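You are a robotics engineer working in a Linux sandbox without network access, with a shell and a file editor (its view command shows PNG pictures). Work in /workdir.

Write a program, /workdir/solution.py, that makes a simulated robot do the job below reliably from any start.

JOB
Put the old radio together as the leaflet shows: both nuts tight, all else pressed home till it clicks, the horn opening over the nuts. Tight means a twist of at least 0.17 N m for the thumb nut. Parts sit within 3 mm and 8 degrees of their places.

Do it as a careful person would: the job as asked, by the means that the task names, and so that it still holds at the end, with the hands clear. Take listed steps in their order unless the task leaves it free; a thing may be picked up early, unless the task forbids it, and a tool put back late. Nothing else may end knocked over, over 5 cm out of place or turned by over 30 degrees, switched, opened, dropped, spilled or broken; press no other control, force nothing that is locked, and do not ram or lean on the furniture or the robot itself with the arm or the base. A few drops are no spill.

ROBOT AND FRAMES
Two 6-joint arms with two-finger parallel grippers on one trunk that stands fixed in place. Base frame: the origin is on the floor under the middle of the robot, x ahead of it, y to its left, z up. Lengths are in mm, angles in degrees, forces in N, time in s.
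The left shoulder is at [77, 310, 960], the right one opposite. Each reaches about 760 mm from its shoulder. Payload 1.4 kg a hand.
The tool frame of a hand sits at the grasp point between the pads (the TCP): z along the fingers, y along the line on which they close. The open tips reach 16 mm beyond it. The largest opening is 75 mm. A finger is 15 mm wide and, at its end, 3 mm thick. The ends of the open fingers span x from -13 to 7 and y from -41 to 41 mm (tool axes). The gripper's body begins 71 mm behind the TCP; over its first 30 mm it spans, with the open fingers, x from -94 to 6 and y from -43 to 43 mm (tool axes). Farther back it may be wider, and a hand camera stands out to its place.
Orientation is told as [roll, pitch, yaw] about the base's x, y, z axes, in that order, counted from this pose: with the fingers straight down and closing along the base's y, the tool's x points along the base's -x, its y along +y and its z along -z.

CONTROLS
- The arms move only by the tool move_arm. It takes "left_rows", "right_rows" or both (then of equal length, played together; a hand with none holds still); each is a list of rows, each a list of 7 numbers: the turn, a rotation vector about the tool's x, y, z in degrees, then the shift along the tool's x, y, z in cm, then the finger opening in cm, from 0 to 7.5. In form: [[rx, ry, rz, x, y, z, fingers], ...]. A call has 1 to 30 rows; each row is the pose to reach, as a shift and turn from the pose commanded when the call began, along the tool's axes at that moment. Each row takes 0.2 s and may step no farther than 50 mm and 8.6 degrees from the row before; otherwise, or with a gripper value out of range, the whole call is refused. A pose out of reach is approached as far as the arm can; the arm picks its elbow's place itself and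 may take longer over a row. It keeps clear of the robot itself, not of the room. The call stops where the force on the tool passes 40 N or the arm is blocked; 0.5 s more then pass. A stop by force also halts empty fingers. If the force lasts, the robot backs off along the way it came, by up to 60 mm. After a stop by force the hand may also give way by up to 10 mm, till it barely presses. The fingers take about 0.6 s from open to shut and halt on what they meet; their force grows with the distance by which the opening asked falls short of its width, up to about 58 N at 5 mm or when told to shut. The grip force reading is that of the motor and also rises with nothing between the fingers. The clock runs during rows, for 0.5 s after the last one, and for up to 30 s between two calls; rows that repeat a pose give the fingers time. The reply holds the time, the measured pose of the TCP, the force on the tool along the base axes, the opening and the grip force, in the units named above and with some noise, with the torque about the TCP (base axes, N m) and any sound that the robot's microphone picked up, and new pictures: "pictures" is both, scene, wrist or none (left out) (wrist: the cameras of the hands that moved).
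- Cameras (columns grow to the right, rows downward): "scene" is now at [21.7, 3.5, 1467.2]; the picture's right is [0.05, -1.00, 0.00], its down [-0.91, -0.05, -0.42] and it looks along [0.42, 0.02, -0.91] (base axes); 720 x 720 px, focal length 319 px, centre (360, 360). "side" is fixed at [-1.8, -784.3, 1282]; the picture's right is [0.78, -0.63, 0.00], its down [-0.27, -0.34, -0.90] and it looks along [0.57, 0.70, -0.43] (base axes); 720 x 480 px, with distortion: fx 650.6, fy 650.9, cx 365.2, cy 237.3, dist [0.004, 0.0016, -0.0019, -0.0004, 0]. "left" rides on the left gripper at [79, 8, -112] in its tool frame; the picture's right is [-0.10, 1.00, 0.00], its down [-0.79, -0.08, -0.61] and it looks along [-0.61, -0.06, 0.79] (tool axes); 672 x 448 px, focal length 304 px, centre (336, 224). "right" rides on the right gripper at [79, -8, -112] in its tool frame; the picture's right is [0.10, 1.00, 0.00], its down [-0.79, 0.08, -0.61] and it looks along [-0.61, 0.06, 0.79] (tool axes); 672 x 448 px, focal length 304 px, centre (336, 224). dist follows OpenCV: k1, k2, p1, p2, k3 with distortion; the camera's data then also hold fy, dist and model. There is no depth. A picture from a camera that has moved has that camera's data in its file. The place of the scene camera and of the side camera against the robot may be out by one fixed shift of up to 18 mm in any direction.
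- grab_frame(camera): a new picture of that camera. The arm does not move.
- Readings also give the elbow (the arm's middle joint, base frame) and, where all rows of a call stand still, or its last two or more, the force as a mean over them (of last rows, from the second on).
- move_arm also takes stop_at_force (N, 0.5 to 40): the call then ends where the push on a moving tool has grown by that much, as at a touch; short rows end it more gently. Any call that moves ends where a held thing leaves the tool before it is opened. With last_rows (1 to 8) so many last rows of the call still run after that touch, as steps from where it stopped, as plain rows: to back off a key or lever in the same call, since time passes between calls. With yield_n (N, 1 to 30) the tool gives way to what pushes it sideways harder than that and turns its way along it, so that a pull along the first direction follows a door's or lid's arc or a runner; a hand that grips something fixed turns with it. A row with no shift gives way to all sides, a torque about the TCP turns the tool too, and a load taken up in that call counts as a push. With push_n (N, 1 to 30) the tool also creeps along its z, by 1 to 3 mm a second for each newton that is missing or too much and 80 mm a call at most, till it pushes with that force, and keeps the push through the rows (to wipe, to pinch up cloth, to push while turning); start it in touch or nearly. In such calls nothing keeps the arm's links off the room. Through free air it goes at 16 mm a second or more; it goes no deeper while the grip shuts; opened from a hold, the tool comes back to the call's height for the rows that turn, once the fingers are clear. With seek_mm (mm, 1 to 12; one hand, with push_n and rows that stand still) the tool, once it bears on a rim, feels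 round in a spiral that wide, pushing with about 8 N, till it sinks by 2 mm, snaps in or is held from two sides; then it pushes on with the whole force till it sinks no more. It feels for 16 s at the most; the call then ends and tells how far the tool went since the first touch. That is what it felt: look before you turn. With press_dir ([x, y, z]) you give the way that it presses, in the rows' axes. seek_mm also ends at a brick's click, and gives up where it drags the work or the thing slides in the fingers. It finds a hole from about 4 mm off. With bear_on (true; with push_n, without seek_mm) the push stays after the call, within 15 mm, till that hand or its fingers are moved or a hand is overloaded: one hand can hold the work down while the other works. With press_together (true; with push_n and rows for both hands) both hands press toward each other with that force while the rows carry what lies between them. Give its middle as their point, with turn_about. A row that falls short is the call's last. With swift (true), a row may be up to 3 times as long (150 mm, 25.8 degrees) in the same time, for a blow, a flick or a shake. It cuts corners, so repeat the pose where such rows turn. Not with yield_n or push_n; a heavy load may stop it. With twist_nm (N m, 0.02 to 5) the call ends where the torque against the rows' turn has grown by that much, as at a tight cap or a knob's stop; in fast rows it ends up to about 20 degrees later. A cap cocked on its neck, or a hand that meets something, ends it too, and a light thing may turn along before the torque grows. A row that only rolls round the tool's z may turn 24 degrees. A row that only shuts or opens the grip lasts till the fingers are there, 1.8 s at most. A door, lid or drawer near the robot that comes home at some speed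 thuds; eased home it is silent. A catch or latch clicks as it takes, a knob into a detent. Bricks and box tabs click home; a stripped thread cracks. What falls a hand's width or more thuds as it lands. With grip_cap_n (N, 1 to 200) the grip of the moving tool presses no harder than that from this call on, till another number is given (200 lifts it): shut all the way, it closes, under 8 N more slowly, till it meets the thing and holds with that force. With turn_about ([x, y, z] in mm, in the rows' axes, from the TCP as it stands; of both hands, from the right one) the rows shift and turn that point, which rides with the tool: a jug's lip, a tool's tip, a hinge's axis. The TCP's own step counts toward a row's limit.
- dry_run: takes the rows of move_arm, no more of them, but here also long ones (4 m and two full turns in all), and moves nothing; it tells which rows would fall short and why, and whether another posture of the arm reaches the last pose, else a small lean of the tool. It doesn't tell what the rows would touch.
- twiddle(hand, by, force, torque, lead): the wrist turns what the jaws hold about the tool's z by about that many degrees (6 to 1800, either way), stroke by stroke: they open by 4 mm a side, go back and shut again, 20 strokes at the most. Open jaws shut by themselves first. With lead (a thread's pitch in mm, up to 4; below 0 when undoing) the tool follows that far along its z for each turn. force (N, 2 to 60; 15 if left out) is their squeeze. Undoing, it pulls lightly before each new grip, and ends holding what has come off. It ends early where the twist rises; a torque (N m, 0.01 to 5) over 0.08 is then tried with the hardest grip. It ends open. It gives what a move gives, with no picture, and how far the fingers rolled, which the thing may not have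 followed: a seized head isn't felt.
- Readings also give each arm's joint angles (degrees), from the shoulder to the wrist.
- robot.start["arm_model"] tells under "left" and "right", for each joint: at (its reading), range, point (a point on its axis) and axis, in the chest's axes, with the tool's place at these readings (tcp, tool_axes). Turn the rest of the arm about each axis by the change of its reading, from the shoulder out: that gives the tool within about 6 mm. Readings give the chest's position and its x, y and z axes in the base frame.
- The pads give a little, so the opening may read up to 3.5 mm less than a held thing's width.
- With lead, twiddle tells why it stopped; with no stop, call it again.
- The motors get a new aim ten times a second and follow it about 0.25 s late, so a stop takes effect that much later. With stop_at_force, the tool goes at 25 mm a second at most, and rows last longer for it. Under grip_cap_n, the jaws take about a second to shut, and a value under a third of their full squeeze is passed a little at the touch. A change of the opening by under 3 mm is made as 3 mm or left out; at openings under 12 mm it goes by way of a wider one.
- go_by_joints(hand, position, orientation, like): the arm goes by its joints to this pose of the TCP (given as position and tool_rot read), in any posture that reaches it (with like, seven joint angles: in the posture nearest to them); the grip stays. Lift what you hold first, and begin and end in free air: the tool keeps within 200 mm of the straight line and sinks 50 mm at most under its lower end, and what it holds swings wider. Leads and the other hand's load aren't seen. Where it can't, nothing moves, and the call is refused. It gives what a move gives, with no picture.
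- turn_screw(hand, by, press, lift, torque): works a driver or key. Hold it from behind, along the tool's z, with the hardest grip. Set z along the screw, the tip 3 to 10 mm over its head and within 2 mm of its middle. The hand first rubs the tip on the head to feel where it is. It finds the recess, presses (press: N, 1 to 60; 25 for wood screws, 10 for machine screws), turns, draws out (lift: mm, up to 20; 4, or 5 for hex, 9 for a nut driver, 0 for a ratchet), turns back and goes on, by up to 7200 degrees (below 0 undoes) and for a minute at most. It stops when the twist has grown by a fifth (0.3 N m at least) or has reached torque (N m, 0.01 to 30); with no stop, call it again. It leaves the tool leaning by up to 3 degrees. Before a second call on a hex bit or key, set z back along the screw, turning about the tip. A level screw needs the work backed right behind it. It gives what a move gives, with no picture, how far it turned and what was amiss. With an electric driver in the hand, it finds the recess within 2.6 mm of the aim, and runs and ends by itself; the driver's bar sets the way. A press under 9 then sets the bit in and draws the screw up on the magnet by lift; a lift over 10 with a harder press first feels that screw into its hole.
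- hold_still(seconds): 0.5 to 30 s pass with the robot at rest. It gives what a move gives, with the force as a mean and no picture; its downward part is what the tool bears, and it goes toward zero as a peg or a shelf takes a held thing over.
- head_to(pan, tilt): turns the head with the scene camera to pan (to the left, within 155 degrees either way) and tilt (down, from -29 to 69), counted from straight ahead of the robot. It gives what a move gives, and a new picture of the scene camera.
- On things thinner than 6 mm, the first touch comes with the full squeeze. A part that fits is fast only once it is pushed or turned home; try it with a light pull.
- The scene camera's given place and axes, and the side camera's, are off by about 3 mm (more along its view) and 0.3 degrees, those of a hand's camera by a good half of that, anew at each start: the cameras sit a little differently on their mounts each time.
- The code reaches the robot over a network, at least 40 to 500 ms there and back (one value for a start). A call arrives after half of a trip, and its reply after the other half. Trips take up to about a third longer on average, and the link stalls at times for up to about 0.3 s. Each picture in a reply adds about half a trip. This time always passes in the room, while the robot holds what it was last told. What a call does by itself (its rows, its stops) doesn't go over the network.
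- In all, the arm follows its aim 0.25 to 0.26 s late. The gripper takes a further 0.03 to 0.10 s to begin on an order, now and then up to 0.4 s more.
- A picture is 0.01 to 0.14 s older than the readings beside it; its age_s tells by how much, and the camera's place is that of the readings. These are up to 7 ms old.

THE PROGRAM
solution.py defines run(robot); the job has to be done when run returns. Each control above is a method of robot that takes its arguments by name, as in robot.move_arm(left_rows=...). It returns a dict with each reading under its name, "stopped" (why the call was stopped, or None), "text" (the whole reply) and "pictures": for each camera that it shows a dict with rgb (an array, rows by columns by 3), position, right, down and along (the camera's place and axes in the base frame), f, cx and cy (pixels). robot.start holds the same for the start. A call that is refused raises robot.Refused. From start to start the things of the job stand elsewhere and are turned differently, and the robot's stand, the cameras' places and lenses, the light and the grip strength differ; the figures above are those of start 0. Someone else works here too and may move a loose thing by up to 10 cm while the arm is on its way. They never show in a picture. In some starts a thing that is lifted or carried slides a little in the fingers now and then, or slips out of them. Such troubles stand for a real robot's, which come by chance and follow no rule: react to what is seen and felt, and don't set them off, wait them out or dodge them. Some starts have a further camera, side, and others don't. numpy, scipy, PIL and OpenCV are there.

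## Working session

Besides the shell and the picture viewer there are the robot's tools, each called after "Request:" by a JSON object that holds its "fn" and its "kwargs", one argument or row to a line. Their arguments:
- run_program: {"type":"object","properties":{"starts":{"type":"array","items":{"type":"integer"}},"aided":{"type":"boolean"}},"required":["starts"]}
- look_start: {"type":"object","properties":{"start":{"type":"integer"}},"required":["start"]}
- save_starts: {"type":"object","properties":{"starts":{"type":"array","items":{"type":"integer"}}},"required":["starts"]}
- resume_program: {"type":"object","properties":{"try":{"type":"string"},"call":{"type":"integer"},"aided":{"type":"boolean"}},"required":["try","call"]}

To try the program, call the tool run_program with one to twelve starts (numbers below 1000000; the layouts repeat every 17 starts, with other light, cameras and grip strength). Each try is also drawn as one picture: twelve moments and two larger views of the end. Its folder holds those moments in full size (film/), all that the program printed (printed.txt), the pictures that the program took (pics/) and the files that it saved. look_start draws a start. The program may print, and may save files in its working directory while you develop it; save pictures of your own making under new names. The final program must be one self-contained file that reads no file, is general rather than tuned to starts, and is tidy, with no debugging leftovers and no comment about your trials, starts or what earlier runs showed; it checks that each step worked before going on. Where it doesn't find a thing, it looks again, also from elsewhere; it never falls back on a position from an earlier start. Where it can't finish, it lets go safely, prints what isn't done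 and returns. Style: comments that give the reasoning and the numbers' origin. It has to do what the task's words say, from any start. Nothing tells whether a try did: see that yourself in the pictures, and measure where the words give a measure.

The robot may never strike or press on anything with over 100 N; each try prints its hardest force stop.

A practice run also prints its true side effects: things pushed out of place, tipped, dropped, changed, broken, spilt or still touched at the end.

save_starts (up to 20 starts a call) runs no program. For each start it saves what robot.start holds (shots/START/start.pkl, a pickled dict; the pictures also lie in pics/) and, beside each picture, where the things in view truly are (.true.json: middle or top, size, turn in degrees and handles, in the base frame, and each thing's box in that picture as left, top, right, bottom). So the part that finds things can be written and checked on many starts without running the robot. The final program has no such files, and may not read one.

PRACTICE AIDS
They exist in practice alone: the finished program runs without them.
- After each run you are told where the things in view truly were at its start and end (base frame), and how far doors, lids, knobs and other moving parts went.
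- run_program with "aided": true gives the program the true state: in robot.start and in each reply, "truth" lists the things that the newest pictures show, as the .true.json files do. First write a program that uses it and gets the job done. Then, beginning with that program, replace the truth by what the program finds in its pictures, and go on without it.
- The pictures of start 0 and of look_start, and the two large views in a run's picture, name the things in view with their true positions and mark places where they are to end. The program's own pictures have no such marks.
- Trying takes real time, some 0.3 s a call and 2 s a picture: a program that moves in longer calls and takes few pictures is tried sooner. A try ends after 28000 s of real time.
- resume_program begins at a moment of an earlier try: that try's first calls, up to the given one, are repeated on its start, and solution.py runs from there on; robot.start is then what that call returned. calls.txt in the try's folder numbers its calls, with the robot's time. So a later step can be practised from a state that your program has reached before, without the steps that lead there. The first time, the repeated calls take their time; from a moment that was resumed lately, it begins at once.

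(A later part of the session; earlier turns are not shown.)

```bash
cd /workdir && cat src/c_vision.py src/d_arm.py
```

```text
# ---------------------------------------------------------------------------------------------
# Seeing. A shape is first matched by its colours, then fitted by its edges.
# ---------------------------------------------------------------------------------------------

# log(red / green), log(green / blue) and log(brightness), each less the table's, so that a
# camera's cast and the light drop out. Mean and spread of the pixels of each material.
PALETTE = [
    (WOOD, 0.8, (0.00, 0.00, -0.02), (0.02, 0.03, 0.10)),
    (WOOD, 0.2, (0.02, 0.01, -0.40), (0.03, 0.04, 0.22)),
    (BRASS, 0.5, (0.01, 0.30, -0.28), (0.05, 0.14, 0.22)),
    (BRASS, 0.2, (0.16, 0.62, -0.78), (0.07, 0.17, 0.18)),
    (BRASS, 0.3, (-0.07, 0.18, 0.08), (0.05, 0.14, 0.20)),
    (BLACK, 0.5, (0.00, 0.00, -1.15), (0.08, 0.15, 0.38)),
    (BLACK, 0.5, (-0.14, -0.25, -0.90), (0.05, 0.08, 0.32)),
    (CHROME, 0.6, (-0.17, -0.27, -0.36), (0.04, 0.06, 0.38)),
    (CHROME, 0.4, (-0.04, -0.07, -0.55), (0.05, 0.08, 0.24)),
    (RED, 1.0, (0.55, -0.19, -0.40), (0.16, 0.08, 0.25)),
    (GREEN, 1.0, (-0.54, -0.01, -0.55), (0.13, 0.07, 0.30)),
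    (BLUE, 1.0, (-0.41, -0.65, -0.45), (0.10, 0.11, 0.30)),
    (BROWN, 0.5, (0.10, -0.08, -0.58), (0.05, 0.07, 0.18)),
    (BROWN, 0.5, (0.13, 0.16, -1.00), (0.07, 0.12, 0.30)),
    (CREAM, 0.65, (-0.13, -0.14, 0.13), (0.04, 0.05, 0.20)),
    (CREAM, 0.35, (-0.05, -0.03, -0.40), (0.03, 0.04, 0.20)),
    (WHITE, 1.0, (-0.20, -0.31, 0.30), (0.03, 0.05, 0.14)),
    (PANEL, 1.0, (-0.15, -0.29, -0.82), (0.04, 0.06, 0.34)),
    (PINE, 1.0, (-0.02, -0.01, 0.09), (0.02, 0.03, 0.06)),
]
# Glossy things partly take on the look of what they mirror: material, look, share.
GLOSS = [(BROWN, CHROME, 0.12), (BROWN, CREAM, 0.12), (BLACK, CHROME, 0.15), (RED, BROWN, 0.15),
         (CHROME, WHITE, 0.1)]


class View:
    """A picture, the pose of its camera (x right, y down, z ahead) and which pixels count."""

    def __init__(self, picture, T=None):
        if T is None:
            axes = np.array([picture[k] for k in ("right", "down", "along")]).T
            T = rigid(pose(axes, picture["position"]))
        self.T, self.f = T, picture["f"]
        self.centre = np.array([picture["cx"], picture["cy"]]) - 0.5
        self.rgb = cv2.GaussianBlur(picture["rgb"].astype(np.float32), (0, 0), 0.6)
        self.free = np.pad(np.ones(np.array(self.rgb.shape[:2]) - 2, np.uint8), 1)
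        self.wood = self.tone = self.evidence = None
        # How sharply the picture changes along x and along y, and the product of both, against
        # the sharpest change nearby. A change of hue counts double, as shading hardly alters it.
        grey = self.rgb.mean(2, keepdims=True)
        hues = np.dstack([grey, 1.15 * (self.rgb - grey)])
        along_y, along_x = np.gradient(hues, axis=(0, 1)) / (cv2.blur(grey, (7, 7))[..., None] + 20)
        ridges = np.stack([(along_x ** 2).sum(2), (along_y ** 2).sum(2), (along_x * along_y).sum(2)])
        self.ridges = ridges / (cv2.dilate(ridges[0] + ridges[1], np.ones((5, 5))) + 0.035 ** 2)

    @property
    def eye(self):
        return self.T[:3, 3]

    def project(self, points):
        p = carry(inv(self.T), points)
        return p[..., :2] / np.maximum(p[..., 2:], 20) * self.f + self.centre, p[..., 2]

    def ray(self, pixels):
        flat = (np.asarray(pixels) - self.centre) / self.f
        return unit(np.concatenate([flat, np.ones(flat.shape[:-1] + (1,))], -1) @ self.T[:3, :3].T)

    def on_level(self, pixels, z):
        ray = self.ray(pixels)
        return self.eye + ray * (z - self.eye[2]) / np.minimum(ray[..., 2:], -1e-3)

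    def at(self, image, pixels):
        """The image's values at these pixels, zero outside of it."""
        u, v = np.round(pixels).astype(int).T
        inside = (u >= 0) & (v >= 0) & (u < image.shape[1]) & (v < image.shape[0])
        return (image[v * inside, u * inside].T * inside).T

    def hide_hull(self, points, margin):
        pixels, depth = self.project(points)
        if depth.max() > 20:
            hull = cv2.convexHull(np.round(np.clip(pixels, -5000, 5000)).astype(np.int32))
            cv2.fillConvexPoly(self.free, hull, 0)
            cv2.polylines(self.free, [hull], True, 0, 2 * margin + 1)

    def hide_balls(self, centres, radii):
        for pixel, depth, radius in zip(*self.project(centres), radii):
            if depth > 20:
                cv2.circle(self.free, tuple(map(int, pixel)), int(radius * self.f / depth) + 2, 0, -1)

    def covered(self, shape, points, margin, before=np.inf):
        """The pixels that a thing's points cover, up to the depth `before`, with a margin in mm."""
        pixels, depth = self.project(points)
        some = (depth > 20) & (depth < before) & (self.at(self.free + 1, pixels) > 0)
        covered = np.zeros_like(self.free)
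        if some.any():
            covered[tuple(np.round(pixels[some]).astype(int).T[::-1])] = 1
            scale = self.f / max(np.median(depth[some]), 60)
            size = 2 * int(round((margin + 0.5 * shape.fine) * scale)) + 1
            covered = cv2.dilate(covered, np.ones((size, size)))
        return covered > 0

    def hide(self, shape, points, margin, before=np.inf):
        self.free[self.covered(shape, points, margin, before)] = 0

    def read_colours(self, table_points, wood=None, usual=True):
        """Weighs for each pixel and material how much better it fits than the picture's mix.

        Only the `usual` pixels are asked for that mix and for the table's colour. That colour is
        read at `table_points`; where too few of them show, `wood` stands for it.
        """
        r, g, b = np.log(self.rgb + 8).transpose(2, 0, 1)
        tone = np.dstack([r - g, g - b, np.log(self.rgb.mean(2) + 8)])
        (pixels, depth), usual = self.project(table_points), self.free * usual > 0
        seen = self.at(tone, pixels[(depth > 20) & self.at(usual, pixels)])
        if len(seen) >= 60 or wood is None:
            # Shadows and most things are darker than the table.
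            wood = np.median(seen[seen[:, 2] >= np.percentile(seen[:, 2], 35)], 0)
        self.wood, self.tone = wood, tone - wood
        fits = np.zeros((PINE + 1,) + self.free.shape, np.float32)
        for colour, share, mean, spread in PALETTE:
            off = (((self.tone - np.float32(mean)) / np.float32(spread)) ** 2).sum(2)
            # Student's t with five degrees of freedom forgives glints and mixed pixels.
            fits[colour] += (1 + off / 5) ** -4 * float(share / np.prod(spread))
        for colour, look, share in GLOSS:
            fits[colour] += share * fits[look]
        fits += 0.05
        some = fits[:, ::4, ::4][:, usual[::4, ::4]]
        mix = np.maximum((some / some.sum(0)).sum(1) / (some.shape[1] + 1), 0.04)
        self.evidence = np.log(0.15 + 0.85 * fits / np.tensordot(mix / mix.sum(), fits, 1))

    def cover(self, shape, T, step):
        """The pixels, `step` apart, that the shape covers, the material at each and its point."""
        rays = unit(shape.points - carry(inv(T), self.eye))
        facing = (rays * shape.normals).sum(1)
        front, points = np.flatnonzero(facing < 0), carry(T, shape.points)
        pixels, depth = self.project(points[front])
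        order = np.argsort(depth)
        cells = np.round(pixels[order] / step).astype(int)
        first = np.unique(cells @ [1, 100000], return_index=True)[1]
        # Where chrome mirrors what lies below it, its colour tells nothing.
        mirrored = (rays - 2 * facing[:, None] * shape.normals) @ T[2, :3]
        first = first[((shape.colours != CHROME) | (mirrored > -0.04))[front[order[first]]]]
        return cells[first] * step, shape.colours[front[order[first]]], points[front[order[first]]]

    def match(self, shape, poses, reach, grain=None):
        """The best of the poses, each also slid in the picture by up to `reach` mm.

        Gives the pose, the slide in pixels, the sum of the evidence and the agreeing share.
        """
        middle = carry(poses[0], shape.middle)
        scale = self.f / max(self.project(middle)[1], 60)
        step = int(max(1, round(scale * (grain or shape.radius / 20))))
        n = int(np.ceil(reach * scale / step))
        covers = [self.cover(shape, T, step) for T in poses]
        pixels = np.vstack([c[0] for c in covers])
        size = np.array(self.free.shape[::-1])
        low = np.clip(pixels.min(0), -n * step, size) - n * step
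        high = np.clip(pixels.max(0), 0, size + n * step) + n * step
        u, v = [np.arange(a, max(b, a + 2 * n * step) + 1, step) for a, b in zip(low, high)]
        inside = np.outer((v >= 0) & (v < size[1]), (u >= 0) & (u < size[0]))
        rows, columns = np.ix_(np.clip(v, 0, size[1] - 1), np.clip(u, 0, size[0] - 1))
        evidence = self.evidence[:, rows, columns] * (self.free[rows, columns] * inside)
        windows = sliding_window_view(evidence, (2 * n + 1, 2 * n + 1), (1, 2))
        # Of equally good slides the shortest is wanted.
        slides = np.stack(np.meshgrid(*[np.arange(-n, n + 1)] * 2), -1)
        toll = 0.02 * np.linalg.norm(slides, axis=2)
        best = (poses[0], np.zeros(2), -np.inf, 0.0)
        for T, (pixels, colours, _) in zip(poses, covers):
            cells = (pixels - low) // step - n
            some = ((cells >= 0) & (cells < windows.shape[2:0:-1])).all(1)
            each = windows[colours[some], cells[some, 1], cells[some, 0]]
            sums = each.sum(0) - toll
            k = np.unravel_index(sums.argmax(), sums.shape)
            if sums[k] * step ** 2 > best[2]:
                each = each[:, k[0], k[1]]
                share = (each > 0).sum() / max((each != 0).sum(), 0.4 * len(pixels))
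                best = (T, slides[k] * step, sums[k] * step ** 2, share)
        return best

    def slid(self, shape, T, slide, how):
        """The pose moved by `slide` pixels: on its "level", "across" the view, or "swung"."""
        middle = carry(T, shape.middle)
        pixel = self.project(middle)[0]
        if how == "level":
            return shift(self.on_level(pixel + slide, middle[2]) - self.on_level(pixel, middle[2])) @ T
        swung = swing(self.ray(pixel), self.ray(pixel + slide), self.eye)
        return swung @ T if how == "swung" else shift(carry(swung, middle) - middle) @ T

    def weigh(self, shape, T, moves):
        """How well colours and edges bear out the shape after each of these small moves from T."""
        scale = self.f / max(self.project(carry(T, shape.middle))[1], 60)
        step = max(1, scale * shape.radius / 16, 1.5 * scale * shape.fine)
        _, colours, inside = self.cover(shape, T, step)
        outline, normals = shape.edges(carry(inv(T), self.eye))
        nx, ny = unit((normals @ T[:3, :3].T @ self.T[:3, :3])[:, :2]).T

        def spots(points):
            p = (inv(self.T) @ moves)[:, :3] @ np.r_[points.T, np.ones((1, len(points)))]
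            u, v = (p[:, :2] / np.maximum(p[:, 2:], 20) * self.f).transpose(1, 0, 2)
            u, v = [np.clip(a + c + 0.5, 0, size - 1).astype(int)
                    for a, c, size in zip((u, v), self.centre, self.free.shape[::-1])]
            return v, u, self.free[v, u]

        v, u, free = spots(inside)
        colour = (self.evidence[colours, v, u] * free).sum(1) * (step / scale) ** 2
        v, u, free = spots(carry(T, outline))
        xx, yy, xy = self.ridges[:, v, u]
        across = xx * nx ** 2 + yy * ny ** 2 + 2 * xy * nx * ny
        edge = (np.maximum(3 * across - 2 * (xx + yy), 0) * free).sum(1) * 2 * shape.fine
        # 25 square mm of colour or 3 mm of edge count as one piece of evidence.
        return colour / 25 + edge / 3

    def hunt(self, shape, T, frame, spread, others=()):
        """The pose near T that this view and any others bear out best, and its score; `spread`
        as in fit().

        Moves are drawn at random, each lot round the best tenth of the last.
        """
        random, spread = np.random.default_rng(0), np.array(spread, float)
        sixes, now = random.normal(0, 1.3, (900, 6)), pose()
        for lot in range(7):
            moves = frame @ shift(sixes[:, 3:] * spread[3:]) @ turn(sixes[:, :3] * spread[:3]) @ inv(frame)
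            scores = sum(view.weigh(shape, now @ T, moves @ inv(now)) for view in (self, *others))
            scores -= 0.5 * (sixes ** 2).sum(1)
            order = np.argsort(-scores)
            best, now = sixes[order[:30]], moves[order[0]]
            mixes = random.normal(0, 1.25 / np.sqrt(30), (270, 30))
            sixes = np.vstack([best, best[:8].mean(0) + mixes @ (best - best.mean(0))])
        return now @ T, scores.max()

    def fit(self, shape, T, frame, spread, widths, known=0):
        """Moves the pose till the shape's edges lie on the picture's.

        spread: how unsure the pose is about (degrees) and along (mm) the axes of `frame`.
        known:  the weight matrix of another picture that the pose has been fitted to already.
        widths: how far off, in pixels, an edge is sought in each round.
        Gives the pose, the share of the visible edge that was found, and the weight matrix that
        the picture lends to these six moves.
        """
        total, prior = np.zeros(6), np.diag(1 / np.array(spread, float) ** 2) + known
        for width in widths:
            points, normals = shape.edges(carry(inv(T), self.eye))
            points, normals = carry(T, points), normals @ T[:3, :3].T
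            pixels, depth = self.project(points)
            seen = (depth > 40) & (self.at(self.free, pixels) > 0)
            if seen.sum() < 12:
                return T, 0.0, np.zeros((6, 6))
            points, normals, pixels, depth = points[seen], normals[seen], pixels[seen], depth[seen]
            across = (normals @ self.T[:3, :3])[:, :2]
            steps = np.arange(-3 * width - 0.5, 3 * width + 0.6, 0.5)
            probes = pixels[:, None] + steps[:, None] * unit(across)[:, None]
            rgb = cv2.remap(self.rgb, probes.astype(np.float32), None, cv2.INTER_LINEAR,
                            borderMode=cv2.BORDER_REPLICATE)
            change = rgb[:, 2:] - rgb[:, :-2]
            grey = change.mean(2, keepdims=True)
            # A change of hue counts double, as shading and glints hardly alter it.
            sharp = grey[..., 0] ** 2 + 4 * ((change - grey) ** 2).mean(2)
            sharp /= (rgb.mean((1, 2))[:, None] + 20) ** 2
            pull = (sharp / (sharp.max(1, keepdims=True) + 0.03 ** 2)) ** 2
            pull *= np.exp(-0.5 * (steps[1:-1] / width) ** 2)
            off, found = (pull @ steps[1:-1]) / (pull.sum(1) + 1e-9), pull.max(1)
            slopes = normals * (self.f / depth / np.linalg.norm(across, axis=1))[:, None]
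            slopes = slopes @ frame[:3, :3]
            slopes = np.c_[np.radians(np.cross(carry(inv(frame), points), slopes)), slopes]
            # Errors along an edge go together, so all points count as 40 at most, each good to
            # 0.3 px in the picture and to 0.2 mm in the shape.
            weights = found * min(1, 40 / (found.sum() + 1e-9)) / (0.3 ** 2 + (0.2 * self.f / depth) ** 2)
            weight = slopes.T @ (slopes * weights[:, None])
            move = np.linalg.solve(weight + prior, slopes.T @ (weights * off) - prior @ total)
            total += move
            T = rigid(frame @ shift(move[3:]) @ turn(move[:3]) @ inv(frame) @ T)
        return T, np.mean((found > 0.4) & (np.abs(off) < 0.7)), weight


# ---------------------------------------------------------------------------------------------
# The arms. Joints: swing, shoulder, elbow, wrist pitch, wrist yaw, roll. The lengths and
# ranges are those of robot.start["arm_model"].
# ---------------------------------------------------------------------------------------------

UPPER_ARM, FOREARM, WRIST, HAND = 264.0, np.array([245.0, 0, 60]), 74.0, np.array([44, 0, 166.3])
FINGERS_DOWN = np.diag([-1.0, 1, -1, 1])
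STRETCHED = np.degrees(np.arctan2(FOREARM[2], FOREARM[0]))
# Besides the ranges: the elbow grows sluggish within 12 degrees of straight, and near a wrist
# yaw of 90 the pitch and the roll fall into one line.
JOINTS_LOW = np.array([-100, -86, STRETCHED + 12, -88, -78, -118])
JOINTS_HIGH = np.array([100, 116, 170, 88, 78, 118])
# How far each joint's friction lets the command stand off before it follows, in degrees.
JOINT_PLAY = np.array([0.05, 0.18, 0.18, 0.2, 0.24, 0.18])
# The joints as springs, in N m per degree, from the lag behind the command under a known push.
STIFFNESS = np.radians([400, 400, 380, 11.5, 11.5, 11.5])


class Setback(Exception):
    """A step went wrong in a way that another try may mend."""


def about(axis, degrees):
    """turn() for one of the three axes, quick on large stacks."""
    i, j = (axis + 1) % 3, (axis + 2) % 3
    T = np.zeros(np.shape(degrees) + (4, 4))
    T[..., axis, axis] = T[..., 3, 3] = 1
    T[..., i, i] = T[..., j, j] = np.cos(np.radians(degrees))
    T[..., j, i] = np.sin(np.radians(degrees))
    T[..., i, j] = -T[..., j, i]
    return T


def finger_section(z):
    """A finger is a wedge: its extent along the tool's x, and its thickness, at this z."""
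    return -1 - 0.85 * (16 - z), 7.0, np.interp(z, [-49, -18, 16], [25, 6, 3])


def hand_balls():
    """Balls that fill the shut hand and its camera: x, y, z in the tool's frame, the radius,
    and the share of the opening by which each moves along y."""
    balls = []
    for z in (14.5, 11, 7, 2, -4, -11, -18, -27, -38, -50, -62):
        back, front, thick = finger_section(z)
        r = thick / 2
        for x in spaced(back + r, front - r, max(4, (16 - z) / 3)):
            balls += [(x, side * r, z, r, side / 2) for side in (-1, 1)]
    balls += [(-88, side * 12, -64, 12, side / 2) for side in (-1, 1)]
    balls += [(x, y, -83, 19, 0) for x, y in grid((-76, -54, -32, -10), (-25, 0, 25))]
    balls += [(x, y, z, 9, 0) for x, y, z in grid((-87, 1), (-36, 36), (-72, -94))]
    balls += [(-44, 0, -120, 38, 0), (-44, 0, -166, 50, 0), (10, 0, -130, 14, 0),
              (35, 0, -128, 14, 0), (60, 0, -125, 16, 0), (85, 0, -120, 29, 0)]
    return np.array(balls, float)


HAND_BALLS = hand_balls()


def hand_at(gap):
    return HAND_BALLS[:, :3] + np.multiply.outer(gap, np.outer(HAND_BALLS[:, 4], Y))


def hand_hulls(gap):
    """Convex pieces, in the tool's frame, of what the hand hides from its own camera."""
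    def section(z, side):
        back, front, thick = finger_section(z)
        return grid((back, front), side * (gap / 2 + np.array([0, thick])), [z])

    return [grid((-94, 8), (-45, 45), (-66, -110))] + [
        np.vstack([section(z, side) for z in zs])
        for side in (-1, 1) for zs in ((16, -18), (-18, -49, -71))]


class Arm:
    """One arm. Joint angles are as the motors read them; tool poses are the calibrated ones."""

    def __init__(self, robot, name):
        self.robot, self.name, self.side = robot, name, 1 if name == "left" else -1
        self.base = np.array([60, 300 * self.side, 960.0])
        self.parked = np.array([55 * self.side, 0, 90, 80, 0, 0.0])
        self.reply, self.gap = robot.start, 75.0
        # The joint angles last aimed at, and the command that was given for them.
        self.aim = self.command = self.q
        # Where the camera is meant to sit, from the task's figures.
        s = self.side
        axes = np.array([[-0.098 * s, 0.9952, 0], [-0.7868, -0.0773 * s, -0.6124],
                         [-0.6094, -0.0603 * s, 0.7906]]).T
        self.mount = rigid(pose(axes, (79, 7.7 * s, -112.3)))
        # Calibrated: joint offsets (6), the base's shift, the camera's shift and its turn.
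        self.errors = np.zeros(15)
        # The table's colour in this camera; the thing in the hand, its pose in the tool as it was
        # taken or has slid to, and that pose as last seen.
        self.wood = self.held = self.anchor = self.grip = None
        # The poses of part and tool when it was taken, and the sounds since they were last asked.
        self.taken, self.heard = None, ""

    def links(self, q, errors=None):
        """The frames of the elbow, the wrist's pitch joint and the tool."""
        errors = self.errors if errors is None else errors
        q = np.moveaxis(q + errors[:6], -1, 0)
        elbow = (shift(self.base + errors[6:9]) @ about(2, q[0]) @ shift(20 * X) @ about(1, q[1])
                 @ shift(UPPER_ARM * Z) @ about(1, q[2] - 90))
        wrist = elbow @ shift(FOREARM) @ about(1, q[3] - 90)
        return elbow, wrist, (wrist @ shift(-WRIST * Z) @ about(0, q[4]) @ FINGERS_DOWN
                              @ about(2, q[5]) @ shift(HAND))

    def tool(self, q=None, errors=None):
        return self.links(self.q if q is None else q, errors)[2]

    def camera(self, q, errors=None):
        errors = self.errors if errors is None else errors
        return self.tool(q, errors) @ shift(errors[9:12]) @ self.mount @ turn(errors[12:])

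    def joints(self, T, errors=None):
        """The joint angles for tool poses; the elbow comes out near 0 for those out of reach."""
        errors = self.errors if errors is None else errors
        centre, x, z = carry(T, -HAND) - self.base - errors[6:9], T[..., :3, 0], T[..., :3, 2]
        swung = np.arctan2(centre[..., 1], centre[..., 0])
        out = np.stack([np.cos(swung), np.sin(swung), 0 * swung], -1)
        left = np.cross(Z, out)
        yaw = (z * left).sum(-1)
        along = unit(z - left * yaw[..., None])
        ahead = (along * out).sum(-1)
        r, h = (centre * out).sum(-1) - 20 - WRIST * ahead, centre[..., 2] - WRIST * along[..., 2]
        fore = np.linalg.norm(FOREARM)
        cos = (r * r + h * h - UPPER_ARM ** 2 - fore ** 2) / (2 * UPPER_ARM * fore)
        bend = np.arccos(np.clip(cos, -1, 1))
        shoulder = np.arctan2(r, h) - np.arctan2(fore * np.sin(bend), UPPER_ARM + fore * np.cos(bend))
        elbow = bend + np.radians(STRETCHED)
        pitch = np.arctan2(-along[..., 2], ahead) - shoulder - elbow + np.pi / 2
        x0 = np.cross(left, along)
        roll = np.arctan2((x * np.cross(z, x0)).sum(-1), (x * x0).sum(-1))
        return np.degrees(np.stack([swung, shoulder, elbow * (cos < 1), pitch,
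                                    np.arcsin(np.clip(yaw, -1, 1)), roll], -1)) - errors[:6]

    def slack(self, q):
        """Degrees left to the nearest end of a range, as the joint reads and as it stands."""
        off = self.errors[:6]
        return np.minimum(q + np.minimum(off, 0) - JOINTS_LOW,
                          JOINTS_HIGH - q - np.maximum(off, 0)).min(-1)

    def balls(self, q, gap, loaded=False):
        """Centres and radii of balls round hand, wrist, forearm and, if loaded, the held part."""
        elbow, wrist, tool = self.links(q)
        groups = [(carry(tool, hand_at(gap)), HAND_BALLS[:, 3]),
                  (carry(wrist, [(0, 0, 0), (45, 0, -30), (50, 0, -74)]), [55, 38, 38]),
                  (carry(elbow, [(110, 0, 60), (175, 0, 60)]), [48, 48])]
        if loaded:
            points = carry(self.grip, self.held.kind.shape.sparse)
            groups.append((carry(tool, points), np.ones(len(points))))
        return np.concatenate([g[0] for g in groups], -2), np.concatenate([g[1] for g in groups])

    @property
    def q(self):
        """The joints' readings, by way of the tool's pose, which is given more finely."""
        rot = Rotation.from_euler("xyz", self.reply[self.name + "_tool_rot"], degrees=True)
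        read = pose(rot.as_matrix(), self.reply[self.name + "_position"]) @ FINGERS_DOWN
        return self.joints(read, np.zeros(15))

    @property
    def opening(self):
        return self.reply[self.name + "_finger_gap"]

    @property
    def torque(self):
        return np.array(self.reply[self.name + "_wrist_torque"])

    @property
    def away(self):
        return np.abs(self.q - self.parked).max() < 3

    @property
    def part(self):
        """The held part's pose."""
        return self.tool() @ self.grip

    @property
    def loaded(self):
        """No grip is narrower than 11 mm, and the pads give by 3.5 mm at most."""
        return self.held is not None and self.opening > 6

    def play(self, commands, gaps=None, **options):
        """Gives the joints these commands, a row each. Tells whether the call ran through."""
        read = self.tool(np.vstack([self.command, commands]), np.zeros(15))
        moves = inv(read[0]) @ read[1:]
        gaps = np.clip(np.broadcast_to(self.gap if gaps is None else gaps, len(moves)), 0, 75)
        rows = np.c_[turn_of(moves), moves[:, :3, 3] / 10, gaps / 10]
        try:
            self.reply = self.robot.move_arm(**{self.name + "_rows": rows.tolist()}, **options)
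        except self.robot.Refused as refusal:
            self.aim = self.q
            raise Setback(f"a move was refused ({refusal})")
        self.gap, self.command = gaps[-1], commands[-1]
        self.heard += str(self.reply.get("heard", ""))
        # A stop, or a row out of reach, makes the measured pose the commanded one.
        if self.reply["stopped"] or "is now the measured" in self.reply["text"]:
            self.aim = self.command = self.q
        return not self.reply["stopped"]

    def led(self, path):
        """The commands that take the joints along a path: each leads its joint by its play."""
        lead, leads = np.clip(self.command - self.aim, -JOINT_PLAY, JOINT_PLAY), []
        for step in np.diff(np.vstack([self.aim, path]), axis=0):
            lead = np.clip(lead + 6 * step, -JOINT_PLAY, JOINT_PLAY)
            leads.append(lead)
        return path + leads

    def follow(self, path, free=True, **options):
        """Goes through these joint angles, a row each; `free` if it ends touching nothing."""
        # After a push the command may be more than a row away from where the joints stand.
        rows = int(self.effort(np.array([self.command, path[0]]))[0]) + 1
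        path = np.vstack([np.linspace(self.command, path[0], rows + 1)[1:], path[1:]])
        for first in range(0, len(path), 30):
            some = path[first:first + 30]
            commands, self.aim = self.led(some), some[-1]
            if not self.play(commands, **options):
                return False
        if free:
            # What is still missing is sag. Booking the command as if it had been meant for where
            # the arm has got to makes up for that from here on.
            self.aim, self.command = self.q, self.command + self.q - self.aim
        return True

    def effort(self, path):
        """Each step in rows. One may take 50 mm and 8.6 degrees, less some room for the lead."""
        tools = self.tool(path)
        return np.max([np.linalg.norm(np.diff(tools[:, :3, 3], axis=0), axis=1) / 44,
                       np.linalg.norm(turn_of(inv(tools[:-1]) @ tools[1:]), axis=1) / 7.2,
                       np.abs(np.diff(path, axis=0)).max(1) / 8], 0)

    def paced(self, path, speed):
        """Rows along a closely sampled path that ease in and out, at a share of the top speed."""
        done = np.r_[0, np.cumsum(self.effort(path) / speed + 1e-9)]
        steps = np.r_[0.5, np.ones(max(0, int(np.ceil(done[-1] - 1.3)))), 0.6, 0.2, 0]
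        marks = np.cumsum(steps) / steps.sum() * done[-1]
        return np.array([np.interp(marks, done, column) for column in path.T]).T

    def travel(self, path, speed=1.0, **options):
        return self.follow(self.paced(np.vstack([self.command, path]), speed), **options)

    def reaching(self, tools):
        """The joint angles for a row of tool poses that starts nearby."""
        path = self.joints(tools)
        # The soft ends of the ranges lie some degrees inside the real ones.
        if self.slack(path).min() < min(-3, self.slack(self.q) - 1):
            raise Setback("the way is out of reach")
        return path

    def straight(self, *poses, speed=0.3, **options):
        ends = (self.tool(),) + poses
        tools = np.concatenate([line(A, B, 4, 2) for A, B in zip(ends, poses)])
        return self.travel(self.reaching(tools), speed, **options)

    def wound(self, q, force, point=(0, 0, 0)):
        """The command that pushes with this force (N, a vector) while the joints stand at q.

        A plain move downward would fold the soft wrist and shove the part sideways. So each joint
        is wound up by just the torque that the force, through `point` of the tool, asks of it.
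        """
        tools = self.tool(q[..., None, :] + np.vstack([np.zeros(6), 0.01 * np.eye(6)]))
        work = carry(tools, point) @ force / 1000
        return q + (work[..., 1:] - work[..., :1]) / np.radians(0.01) / STIFFNESS

    @property
    def thrust(self):
        """The way to push: down, or toward the horn's plug, as the horn would swivel otherwise."""
        return unit(self.part[:3, 3] - self.tool()[:3, 3]) if self.held.kind is HORN else -Z

    def bear(self, T, force):
        """Aims the held part at the pose T nearby and pushes it down."""
        self.aim = self.joints(T @ inv(self.grip))
        wound = np.clip(self.wound(self.aim, force * self.thrust, self.grip[:3, 3]),
                        JOINTS_LOW - (0, 0, 8, 0, 0, 0), JOINTS_HIGH)
        return self.play(self.paced(np.linspace(self.command, wound, 10), 0.5))

    def couple(self, force):
        """The torque on the held part beyond that of this push. Readings are good to 0.15 N m."""
        lever = (self.part[:3, 3] - self.tool()[:3, 3]) / 1000
        torque = self.torque + np.cross(lever, force * self.thrust)
        return torque - np.clip(torque, -0.15, 0.15)

    def fingers(self, gap, **options):
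        self.play(np.tile(self.command, (2, 1)), gap, **options)

    def picture(self):
        return self.robot.grab_frame(camera=self.name)["pictures"][self.name]
```

```bash
cd /workdir && cat src/e_bench.py
```

```text
# ---------------------------------------------------------------------------------------------
# What is known of the table and all on it, and how the cameras keep that up to date.
# ---------------------------------------------------------------------------------------------

class Thing:
    """T: its pose while it lies loose and is not lost. place: its pose in the cabinet.

    known:    where it was last laid down or seen from close by.
    mistakes: points at which the head camera took something else for it.
    turned:   for a nut, by how many degrees it has gone down its thread.
    """

    def __init__(self, kind):
        self.kind, self.T, self.place, self.known = kind, None, None, None
        self.mistakes, self.turned = [], 0

    @property
    def middle(self):
        return carry(self.T, self.kind.shape.middle)


def clash(shape, T, other, at):
    """Whether two things would share so much room that one of them must be a mistake."""
    return max(shape.sunk(other, inv(T) @ at), other.sunk(shape, inv(at) @ T)) > 0.2


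def best_of(fits):
    return max(fits, key=lambda fit: fit[0])


def levelled(T):
    return swing(T[:3, 2], Z, T[:3, 3]) @ T


class Bench:
    def __init__(self):
        self.things = [Thing(kind) for kind in PARTS + [HOLDER]]
        self.cabinet = self.table = self.wall = self.rim = None
        self.head_error = pose()

    def pose_of(self, thing):
        return thing.T if thing.place is None else self.cabinet @ thing.place

    def standing(self, skip=None):
        """The shape and pose of all that stands or lies about."""
        return [(CABINET, self.cabinet)] + [
            (thing.kind.shape, self.pose_of(thing)) for thing in self.things
            if thing is not skip and self.pose_of(thing) is not None]

    def neighbours(self, thing, within):
        """The loose things that lie within about so many mm of this one, the nearest first."""
        def apart(other):
            points = carry(inv(thing.T) @ other.T, other.kind.shape.sparse)
            return thing.kind.shape.quick_distance(points).min()

        others = [other for other in self.things if other is not thing and other.T is not None]
        return sorted([other for other in others if apart(other) < within], key=apart)

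    def clearance(self, centres, radii, skip=None, table_grace=0):
        """The least room, up to 30 mm, that each set of balls has."""
        points = centres.reshape(-1, 3)
        radii = np.broadcast_to(radii, centres.shape[:-1]).ravel()
        x, z = points[:, 0], points[:, 2] - self.table
        # The leaflet leans back by 16 degrees; the robot's own stand ends at about x = 130.
        near = np.minimum.reduce([z + table_grace, 0.96 * (self.wall + 0.28 * z - x),
                                  np.maximum(x - 140, points[:, 2] - 1050)]) - radii
        low = np.flatnonzero(z - radii < 280)
        points, radii = points[low], radii[low]
        # A thing may well still be where it was, though the head camera no longer makes it out.
        doubts = [(thing.kind.shape, thing.known) for thing in self.things
                  if thing is not skip and thing.known is not None and thing.known is not thing.T]
        for shape, T in self.standing(skip) + doubts:
            ends = carry(T, grid(*zip(shape.low, shape.high)))
            close = np.arange(len(low))
            for k in (1, 0, 2):
                off = np.abs(points[close, k] - ends[:, k].mean()) - np.ptp(ends[:, k]) / 2
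                close = close[off < radii[close] + 30]
            if len(close):
                room = shape.quick_distance(carry(inv(T), points[close])) - radii[close]
                near[low[close]] = np.minimum(near[low[close]], room)
        return np.minimum(near.reshape(centres.shape[:-1]).min(-1), 30)

    def inland(self, points):
        """How far the points lie inside the table's rim."""
        return -(points[..., :2] @ self.rim[:, :2].T + self.rim[:, 2]).max(-1)

    def bare_table(self, eye):
        """Points of the table that nothing should hide from `eye`."""
        points = grid(range(200, int(self.wall), 12), range(-700, 700, 12), [self.table])
        points = points[self.inland(points) > 15]
        rising = (eye - points) / np.maximum(eye[2] - points[:, 2:], 1)
        rays = points[:, None] + np.array([5, 30, 60])[:, None] * rising[:, None]
        return points[self.clearance(rays, 0, table_grace=99) > 10]

    def grounds(self, view):
        """Which pixels look onto the table, and which onto the panel."""
        pixels = np.stack(np.meshgrid(*map(np.arange, view.free.shape[::-1])), -1)
        below = view.on_level(pixels, self.table)
        on_panel = carry(inv(self.cabinet), view.on_level(pixels, self.cabinet[2, 3]))
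        on_panel = (np.abs(on_panel[..., :2]) < (84, 174)).all(-1) & (view.eye[2] > self.cabinet[2, 3])
        return (self.inland(below) > 0) & (below[..., 0] < self.wall - 5) & ~on_panel, on_panel

    @staticmethod
    def mute_greys(view, on_table, on_panel):
        """Floor, leaflet and panel are grey like some of the parts: there only hues count."""
        view.evidence = view.evidence.copy()
        grey = on_panel & (view.tone[..., 2] < -0.3) | ~on_table & ~on_panel
        for colour in (BLACK, CHROME, CREAM, BROWN, PINE):
            view.evidence[colour][grey] = np.minimum(view.evidence[colour][grey], 0)

    # ----- The head camera sees the whole table, to some 3 mm.

    def first_sight(self, picture):
        """Finds the cabinet, and from it the table. Tells whether that worked."""
        view = View(picture)
        ahead = np.array([520, 0, 800])
        view.read_colours(grid(range(330, 650, 15), range(-450, 450, 15), [740]))
        T, slide = view.match(CABINET, shift(ahead) @ turn(Z, np.arange(0, 360, 6)), 260, 8)[:2]
        T = view.slid(CABINET, T, slide, "level")
        T, slide = view.match(CABINET, T @ turn(Z, grid((0, 180), range(-4, 5, 2)).sum(1)), 15, 2.5)[:2]
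        T = view.slid(CABINET, T, slide, "level")
        T, found, _ = view.fit(CABINET, T, T, (0.3, 0.3, 2, 10, 10, 20), [2] * 4 + [1] * 5)
        TRACE("first sight", found)
        if found < 0.5:
            return False
        # The cabinet stands level, which takes the tilt out of the camera's given pose.
        self.cabinet, self.head_error = levelled(T), levelled(T) @ inv(T)
        self.table = self.cabinet[2, 3] - PANEL_HEIGHT
        # The leaflets stand behind the cabinet, so 40 mm behind it all is out of bounds.
        self.wall = self.cabinet[0, 3] + CABINET.high[0] + 40
        view.T = self.head_error @ view.T
        points = grid(range(100, 1000, 5), range(-1000, 1000, 5), [self.table])
        wood = view.at(view.evidence[WOOD], view.project(points)[0]).reshape(180, -1) > -0.5
        patches = ndimage.label(ndimage.binary_opening(wood, iterations=2))[0].ravel()
        # A row of parts may cut the wood in two, so all patches near the cabinet belong to it.
        near = patches[CABINET.distance(carry(inv(self.cabinet), points)) < 120]
        self.rim = ConvexHull(points[np.isin(patches, near[near > 0]), :2]).equations
        return True

    def survey(self, picture):
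        """Finds the cabinet and all loose things anew."""
        view = View(picture)
        view.T = self.head_error @ view.T
        view.read_colours(self.bare_table(view.eye))
        T, slide = view.match(CABINET, self.cabinet @ turn(Z, np.arange(-24, 25, 3)), 130, 4)[:2]
        T = view.slid(CABINET, T, slide, "level")
        T, found, _ = view.fit(CABINET, T, T, (0.01, 0.01, 2, 5, 5, 0.01), [2, 2, 1.5, 1, 1])
        # The arms are calibrated on the cabinet's first pose, so only a real move counts.
        moved = carry(T, CABINET.sparse) - carry(self.cabinet, CABINET.sparse)
        if found > 0.45 and np.abs(moved).max() > 3:
            self.cabinet = T
        self.find_things(view, [thing for thing in self.things if thing.place is None])

    def find_things(self, view, things):
        """Looks for these things all over the table and the panel."""
        view.hide(CABINET, carry(self.cabinet, CABINET.points[CABINET.colours != PANEL]), 2)
        for thing in self.things:
            if thing not in things and self.pose_of(thing) is not None:
                view.hide(thing.kind.shape, carry(self.pose_of(thing), thing.kind.shape.points), 3)
        on_table, on_panel = self.grounds(view)
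        view.read_colours(self.bare_table(view.eye), view.wood, on_table)
        self.mute_greys(view, on_table, on_panel)
        levels = np.where(on_panel, self.cabinet[2, 3], np.where(on_table, self.table, np.nan))
        # Large things of a plain colour first: a nut would fit into the brass of any of them.
        order = [HORN, GREEN_COIL, BLUE_COIL, RED_VALVE, GOLD_VALVE, LINK, SILVER_VALVE, BROWN_KNOB,
                 CREAM_KNOB, NUT, HOLDER]
        # What still lies where it did comes before all that, so that no twin is taken for it.
        sought = [thing for thing in things if not self.stayed(view, thing)]
        for thing in things:
            if thing in sought:
                thing.T = None
            else:
                view.hide(thing.kind.shape, carry(thing.T, thing.kind.shape.points), 0)
        for thing in sorted(sought, key=lambda thing: order.index(thing.kind)):
            thing.T = self.search(view, thing, levels)
            if thing.T is not None:
                view.hide(thing.kind.shape, carry(thing.T, thing.kind.shape.points), 0)

    @staticmethod
    def stayed(view, thing):
        if thing.T is None:
            return False
        _, slide, _, share = view.match(thing.kind.shape, [thing.T], 6)
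        if share > 0.55 and np.abs(slide).max() > 2:
            thing.T = view.slid(thing.kind.shape, thing.T, slide, "level")
        return share > 0.55

    def search(self, view, thing, levels):
        """The pose of the best match for a thing, or None."""
        kind, shape = thing.kind, thing.kind.shape
        signs = np.maximum(view.evidence[kind.colour], 0) * view.free * np.isfinite(levels)
        signs = cv2.GaussianBlur(signs, (0, 0), 3)
        peaks = np.argwhere((signs == ndimage.maximum_filter(signs, 17)) & (signs > 0.1))
        peaks = peaks[np.argsort(-signs[tuple(peaks.T)])]
        mark = shape.points[shape.colours == kind.colour].mean(0)
        matches = []
        peaks = [peak for peak in peaks if np.isfinite(levels[tuple(peak)])]
        for v, u in peaks[:16 // len(kind.rests)]:
            for k, rest in enumerate(kind.rests):
                poses = kind.lying(levels[v, u] * Z, 15, [rest])
                poses = shift([view.on_level((u, v), p[2]) - p for p in carry(poses, mark)]) @ poses
                for some in np.array_split(poses, len(poses) // 7 + 1):
                    T, slide, score, _ = view.match(shape, some, 25 + shape.radius / 4)
                    odds = 1 if k < kind.usual else 0.6
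                    matches.append((score * odds, view.slid(shape, T, slide, "level"), odds))
        best, tried = (0, None), []
        for _, T, odds in sorted(matches, key=lambda match: -match[0]):
            ends = carry(T, [shape.middle, shape.middle + 20 * Z])
            if (len(tried) == 7 or any(np.abs(ends - other).max() < 6 for other in tried)
                    or any(np.abs(ends[0] - point).max() < 20 for point in thing.mistakes)):
                continue
            tried.append(ends)
            T, slide, score, share = view.match(shape, self.turned(kind, T, range(-9, 10, 3)), 5)
            T = view.slid(shape, T, slide, "level")
            T, found, _ = view.fit(shape, T, shift(carry(T, shape.middle)), (0.01, 0.01, 2, 2, 2, 0.01),
                                   (1, 1, 0.8))
            score *= (0.2 + found) * odds
            if share > 0.4 and score > best[0]:
                if not any(clash(shape, T, *other) for other in self.standing()[1:]):
                    best = (score, T)
        return best[1]

    @staticmethod
    def turned(kind, T, degrees):
        if kind.round and abs(T[2, 2]) > 0.99:
            return T[None]
        return turn(Z, np.array(degrees), carry(T, kind.shape.middle)) @ T

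    # ----- The hand cameras see to some tenths of a mm.

    def look(self, arm):
        """A view of the hand's camera, without the fingers."""
        view = View(arm.picture(), arm.camera(arm.q))
        for hull in hand_hulls(arm.opening):
            view.hide_hull(carry(arm.tool(), hull), 2)
        view.read_colours(self.bare_table(view.eye), arm.wood, self.without(view, arm).free)
        arm.wood = view.wood
        TRACE("look", self, arm)
        return view

    def without(self, view, arm, shape=None, T=None):
        """The view less the held part, and less all that may hide some of `shape` at T."""
        view = copy.copy(view)
        view.free = view.free.copy()
        if arm.held:
            held = arm.held.kind.shape
            view.hide(held, carry(arm.part, held.points), 2)
        if shape:
            depth = view.project(carry(T, shape.middle))[1]
            for other, at in self.standing():
                if other is not shape or np.linalg.norm(at[:3, 3] - T[:3, 3]) > 1:
                    points = carry(at, other.points)
                    # Nothing below the panel hides it.
                    lowest = carry(T, shape.middle)[2] - 4 if shape is not CABINET else T[2, 3] + 1
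                    view.hide(other, points[points[:, 2] > lowest], 1.5,
                              np.inf if shape is CABINET else depth)
        return view

    def find_cabinet(self, view, arm, degrees):
        """The cabinet's pose as a hand sees it whose camera may point so many degrees wrong.

        Gives also the share of its edges found and the fit's weight, in the camera's axes.
        """
        view, T = self.without(view, arm, CABINET, self.cabinet), self.cabinet
        for spread, reach, grain in [(degrees, 20, 5), (degrees / 4, 8, 2.5)][int(degrees < 1):]:
            turns = turn(grid(*[(-spread, 0, spread)] * 3) @ view.T[:3, :3].T, 1, view.eye)
            T = view.slid(CABINET, *view.match(CABINET, turns @ T, reach + 3 * spread, grain)[:2], "swung")
        return view.fit(CABINET, T, view.T, [degrees] * 3 + [4 * degrees] * 3,
                        (4, 4, 3, 3, 2, 2, 1.5, 1.5, 1, 1, 0.8, 0.8))

    def find_socket(self, view, arm, at):
        """The cabinet's pose as seen close by, true above all at its point `at`; or None."""
        clear = self.without(view, arm, CABINET, self.cabinet)

        def settled(T):
            T, found, _ = clear.fit(CABINET, T, T @ shift(at), (0.4, 0.4, 1, 3, 3, 2),
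                                    (3, 3, 2, 2, 1.5, 1, 1, 0.8))
            return found, T

        # The arm is good to 5 mm, and a ring's inner edge is only that far from its outer one.
        fits = [settled(self.cabinet)]
        if fits[0][0] < 0.86:
            fits += [settled(T) for T in shift(grid(*[(-2.5, 2.5)] * 3)) @ self.cabinet]
        for reach in (8, 25):
            if best_of(fits)[0] < 0.6:
                turns = turn(Z, np.linspace(-reach, reach, 9) / 4, carry(self.cabinet, at))
                T, slide = clear.match(CABINET, turns @ self.cabinet, reach, 2)[:2]
                fits.append(settled(clear.slid(CABINET, T, slide, "level")))
        found, T = best_of(fits)
        TRACE("socket", clear, CABINET, T, found)
        return T if found > 0.5 else None

    def find_loose(self, view, arm, thing, roughly_known):
        """Corrects a loose thing's pose. Tells whether it was found."""
        kind, shape = thing.kind, thing.kind.shape
        view = self.without(view, arm, shape, thing.T)
        self.mute_greys(view, *self.grounds(view))

        def settled(T, spread, odds=1.0):
            T, score = view.hunt(shape, T, shift(carry(T, shape.middle)), spread)
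            T, found, _ = view.fit(shape, T, shift(carry(T, shape.middle)),
                                   np.minimum(spread, (1, 1, 1, 0.7, 0.7, 0.7)), (1, 1, 0.8))
            share = view.match(shape, [T], 0)[3]
            TRACE("loose", view, shape, T, found, share, score)
            return odds * score, found, share, T

        # The head camera is good to 6 mm. Two views of a hand's camera agree within 2 mm.
        fits = [settled(thing.T, (0.3, 0.3, 6, 6, 6, 0.3) if roughly_known else (0.3, 0.3, 1.5, 2, 2, 1.5))]
        if roughly_known and fits[0][1] < 0.75:
            # It may lie another way than the head camera thought, or lean on a neighbour.
            middle = carry(fits[0][3], shape.middle)
            for k, rest in enumerate(kind.rests):
                poses = kind.lying([*middle[:2], self.level(middle)], 10, [rest])
                T = view.slid(shape, *view.match(shape, poses, 25)[:2], "level")
                fits.append(settled(T, (0.3, 0.3, 5, 4, 4, 0.3), 0.9 if k < kind.usual else 0.75))
            fits.append(settled(best_of(fits)[3], (8, 8, 4, 4, 4, 5), 0.75))
        _, found, share, T = best_of(fits)
        if found < 0.75 and found + share < 1:
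            return False
        thing.T = thing.known = T
        return True

    def level(self, point):
        """The height of what lies under a point: the panel or the table."""
        over = (np.abs(carry(inv(self.cabinet), point)[:2]) < (80, 170)).all()
        return self.table + PANEL_HEIGHT * over

    def find_held(self, view, arm):
        """Corrects the held part's pose in the hand. Gives the share of its edges found."""
        shape, tool, view = arm.held.kind.shape, arm.tool(), copy.copy(view)
        self.mute_greys(view, *self.grounds(view))
        for other, at in self.standing():
            # A colour tells nothing where it would show without the part, as at its own socket.
            for colour in np.intersect1d(other.colours, shape.colours):
                behind = view.covered(other, carry(at, other.points[other.colours == colour]), 2)
                view.evidence[colour][behind] = np.minimum(view.evidence[colour][behind], 0)
        pinch = tool @ shift(5 * Z)

        def settled(T, spread):
            T, found, _ = view.fit(shape, T, pinch, spread, (2, 1.5, 1, 1, 0.8))
            score = view.weigh(shape, T, pose()[None])[0]
            TRACE("held", view, shape, T, found, score)
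            return score, found, T

        score, found, T = settled(tool @ arm.anchor, (1, 1.5, 1, 1, 0.5, 1))
        if found < 0.8:
            # Between flat pads it can only slide along them or swivel about the closing line.
            slid = settled(view.hunt(shape, T, pinch, (2, 10, 2, 4, 0.7, 4))[0], [0.7] * 6)
            if slid[0] > score + 0.1 * abs(score) + 2 and slid[1] > found + 0.08:
                _, found, T = slid
                TRACE("slid", inv(tool @ arm.anchor) @ T)
                arm.anchor = inv(tool) @ T
        arm.grip = inv(tool) @ T
        return found

    def find_horn(self, views, arm):
        """The held horn's pose from views that the other hand took of it and of its socket."""
        shape, T, pinch = HORN.shape, arm.part, arm.tool()
        for view in views:
            # What is in the socket already does not show.
            points = carry(T, shape.points)
            view.hide(shape, points[points[:, 2] < self.cabinet[2, 3] + 1], 1)
            self.mute_greys(view, *self.grounds(view))
        for spread in ((3, 4, 3, 2.5, 2.5, 2.5), [1] * 6):
            T = views[0].hunt(shape, T, pinch, spread, views[1:])[0]
        shares, weight = [], 0
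        for view in views * 2:
            T, found, weight = view.fit(shape, T, T, (2, 2, 2, 4, 4, 4), (1.5, 1, 1), weight)
            shares.append(found)
        for view in views:
            TRACE("horn", view, shape, T, min(shares[-2:]))
        # The whole shape gives its lean, but where the plug is only the plug itself may tell.
        weight = 0
        for view in views:
            view.free &= view.covered(shape, carry(T, shape.points[shape.points[:, 2] < 40]), 4)
        for view in views * 2:
            T, found, weight = view.fit(shape, T, T, (0.01, 0.01, 0.01, 2, 2, 2), (1.5, 1, 0.8), weight)
            shares.append(found)
        for view in views:
            TRACE("horn", view, shape, T, min(shares[-2:]))
        return T if np.mean(shares[-2:]) > 0.4 else None
```

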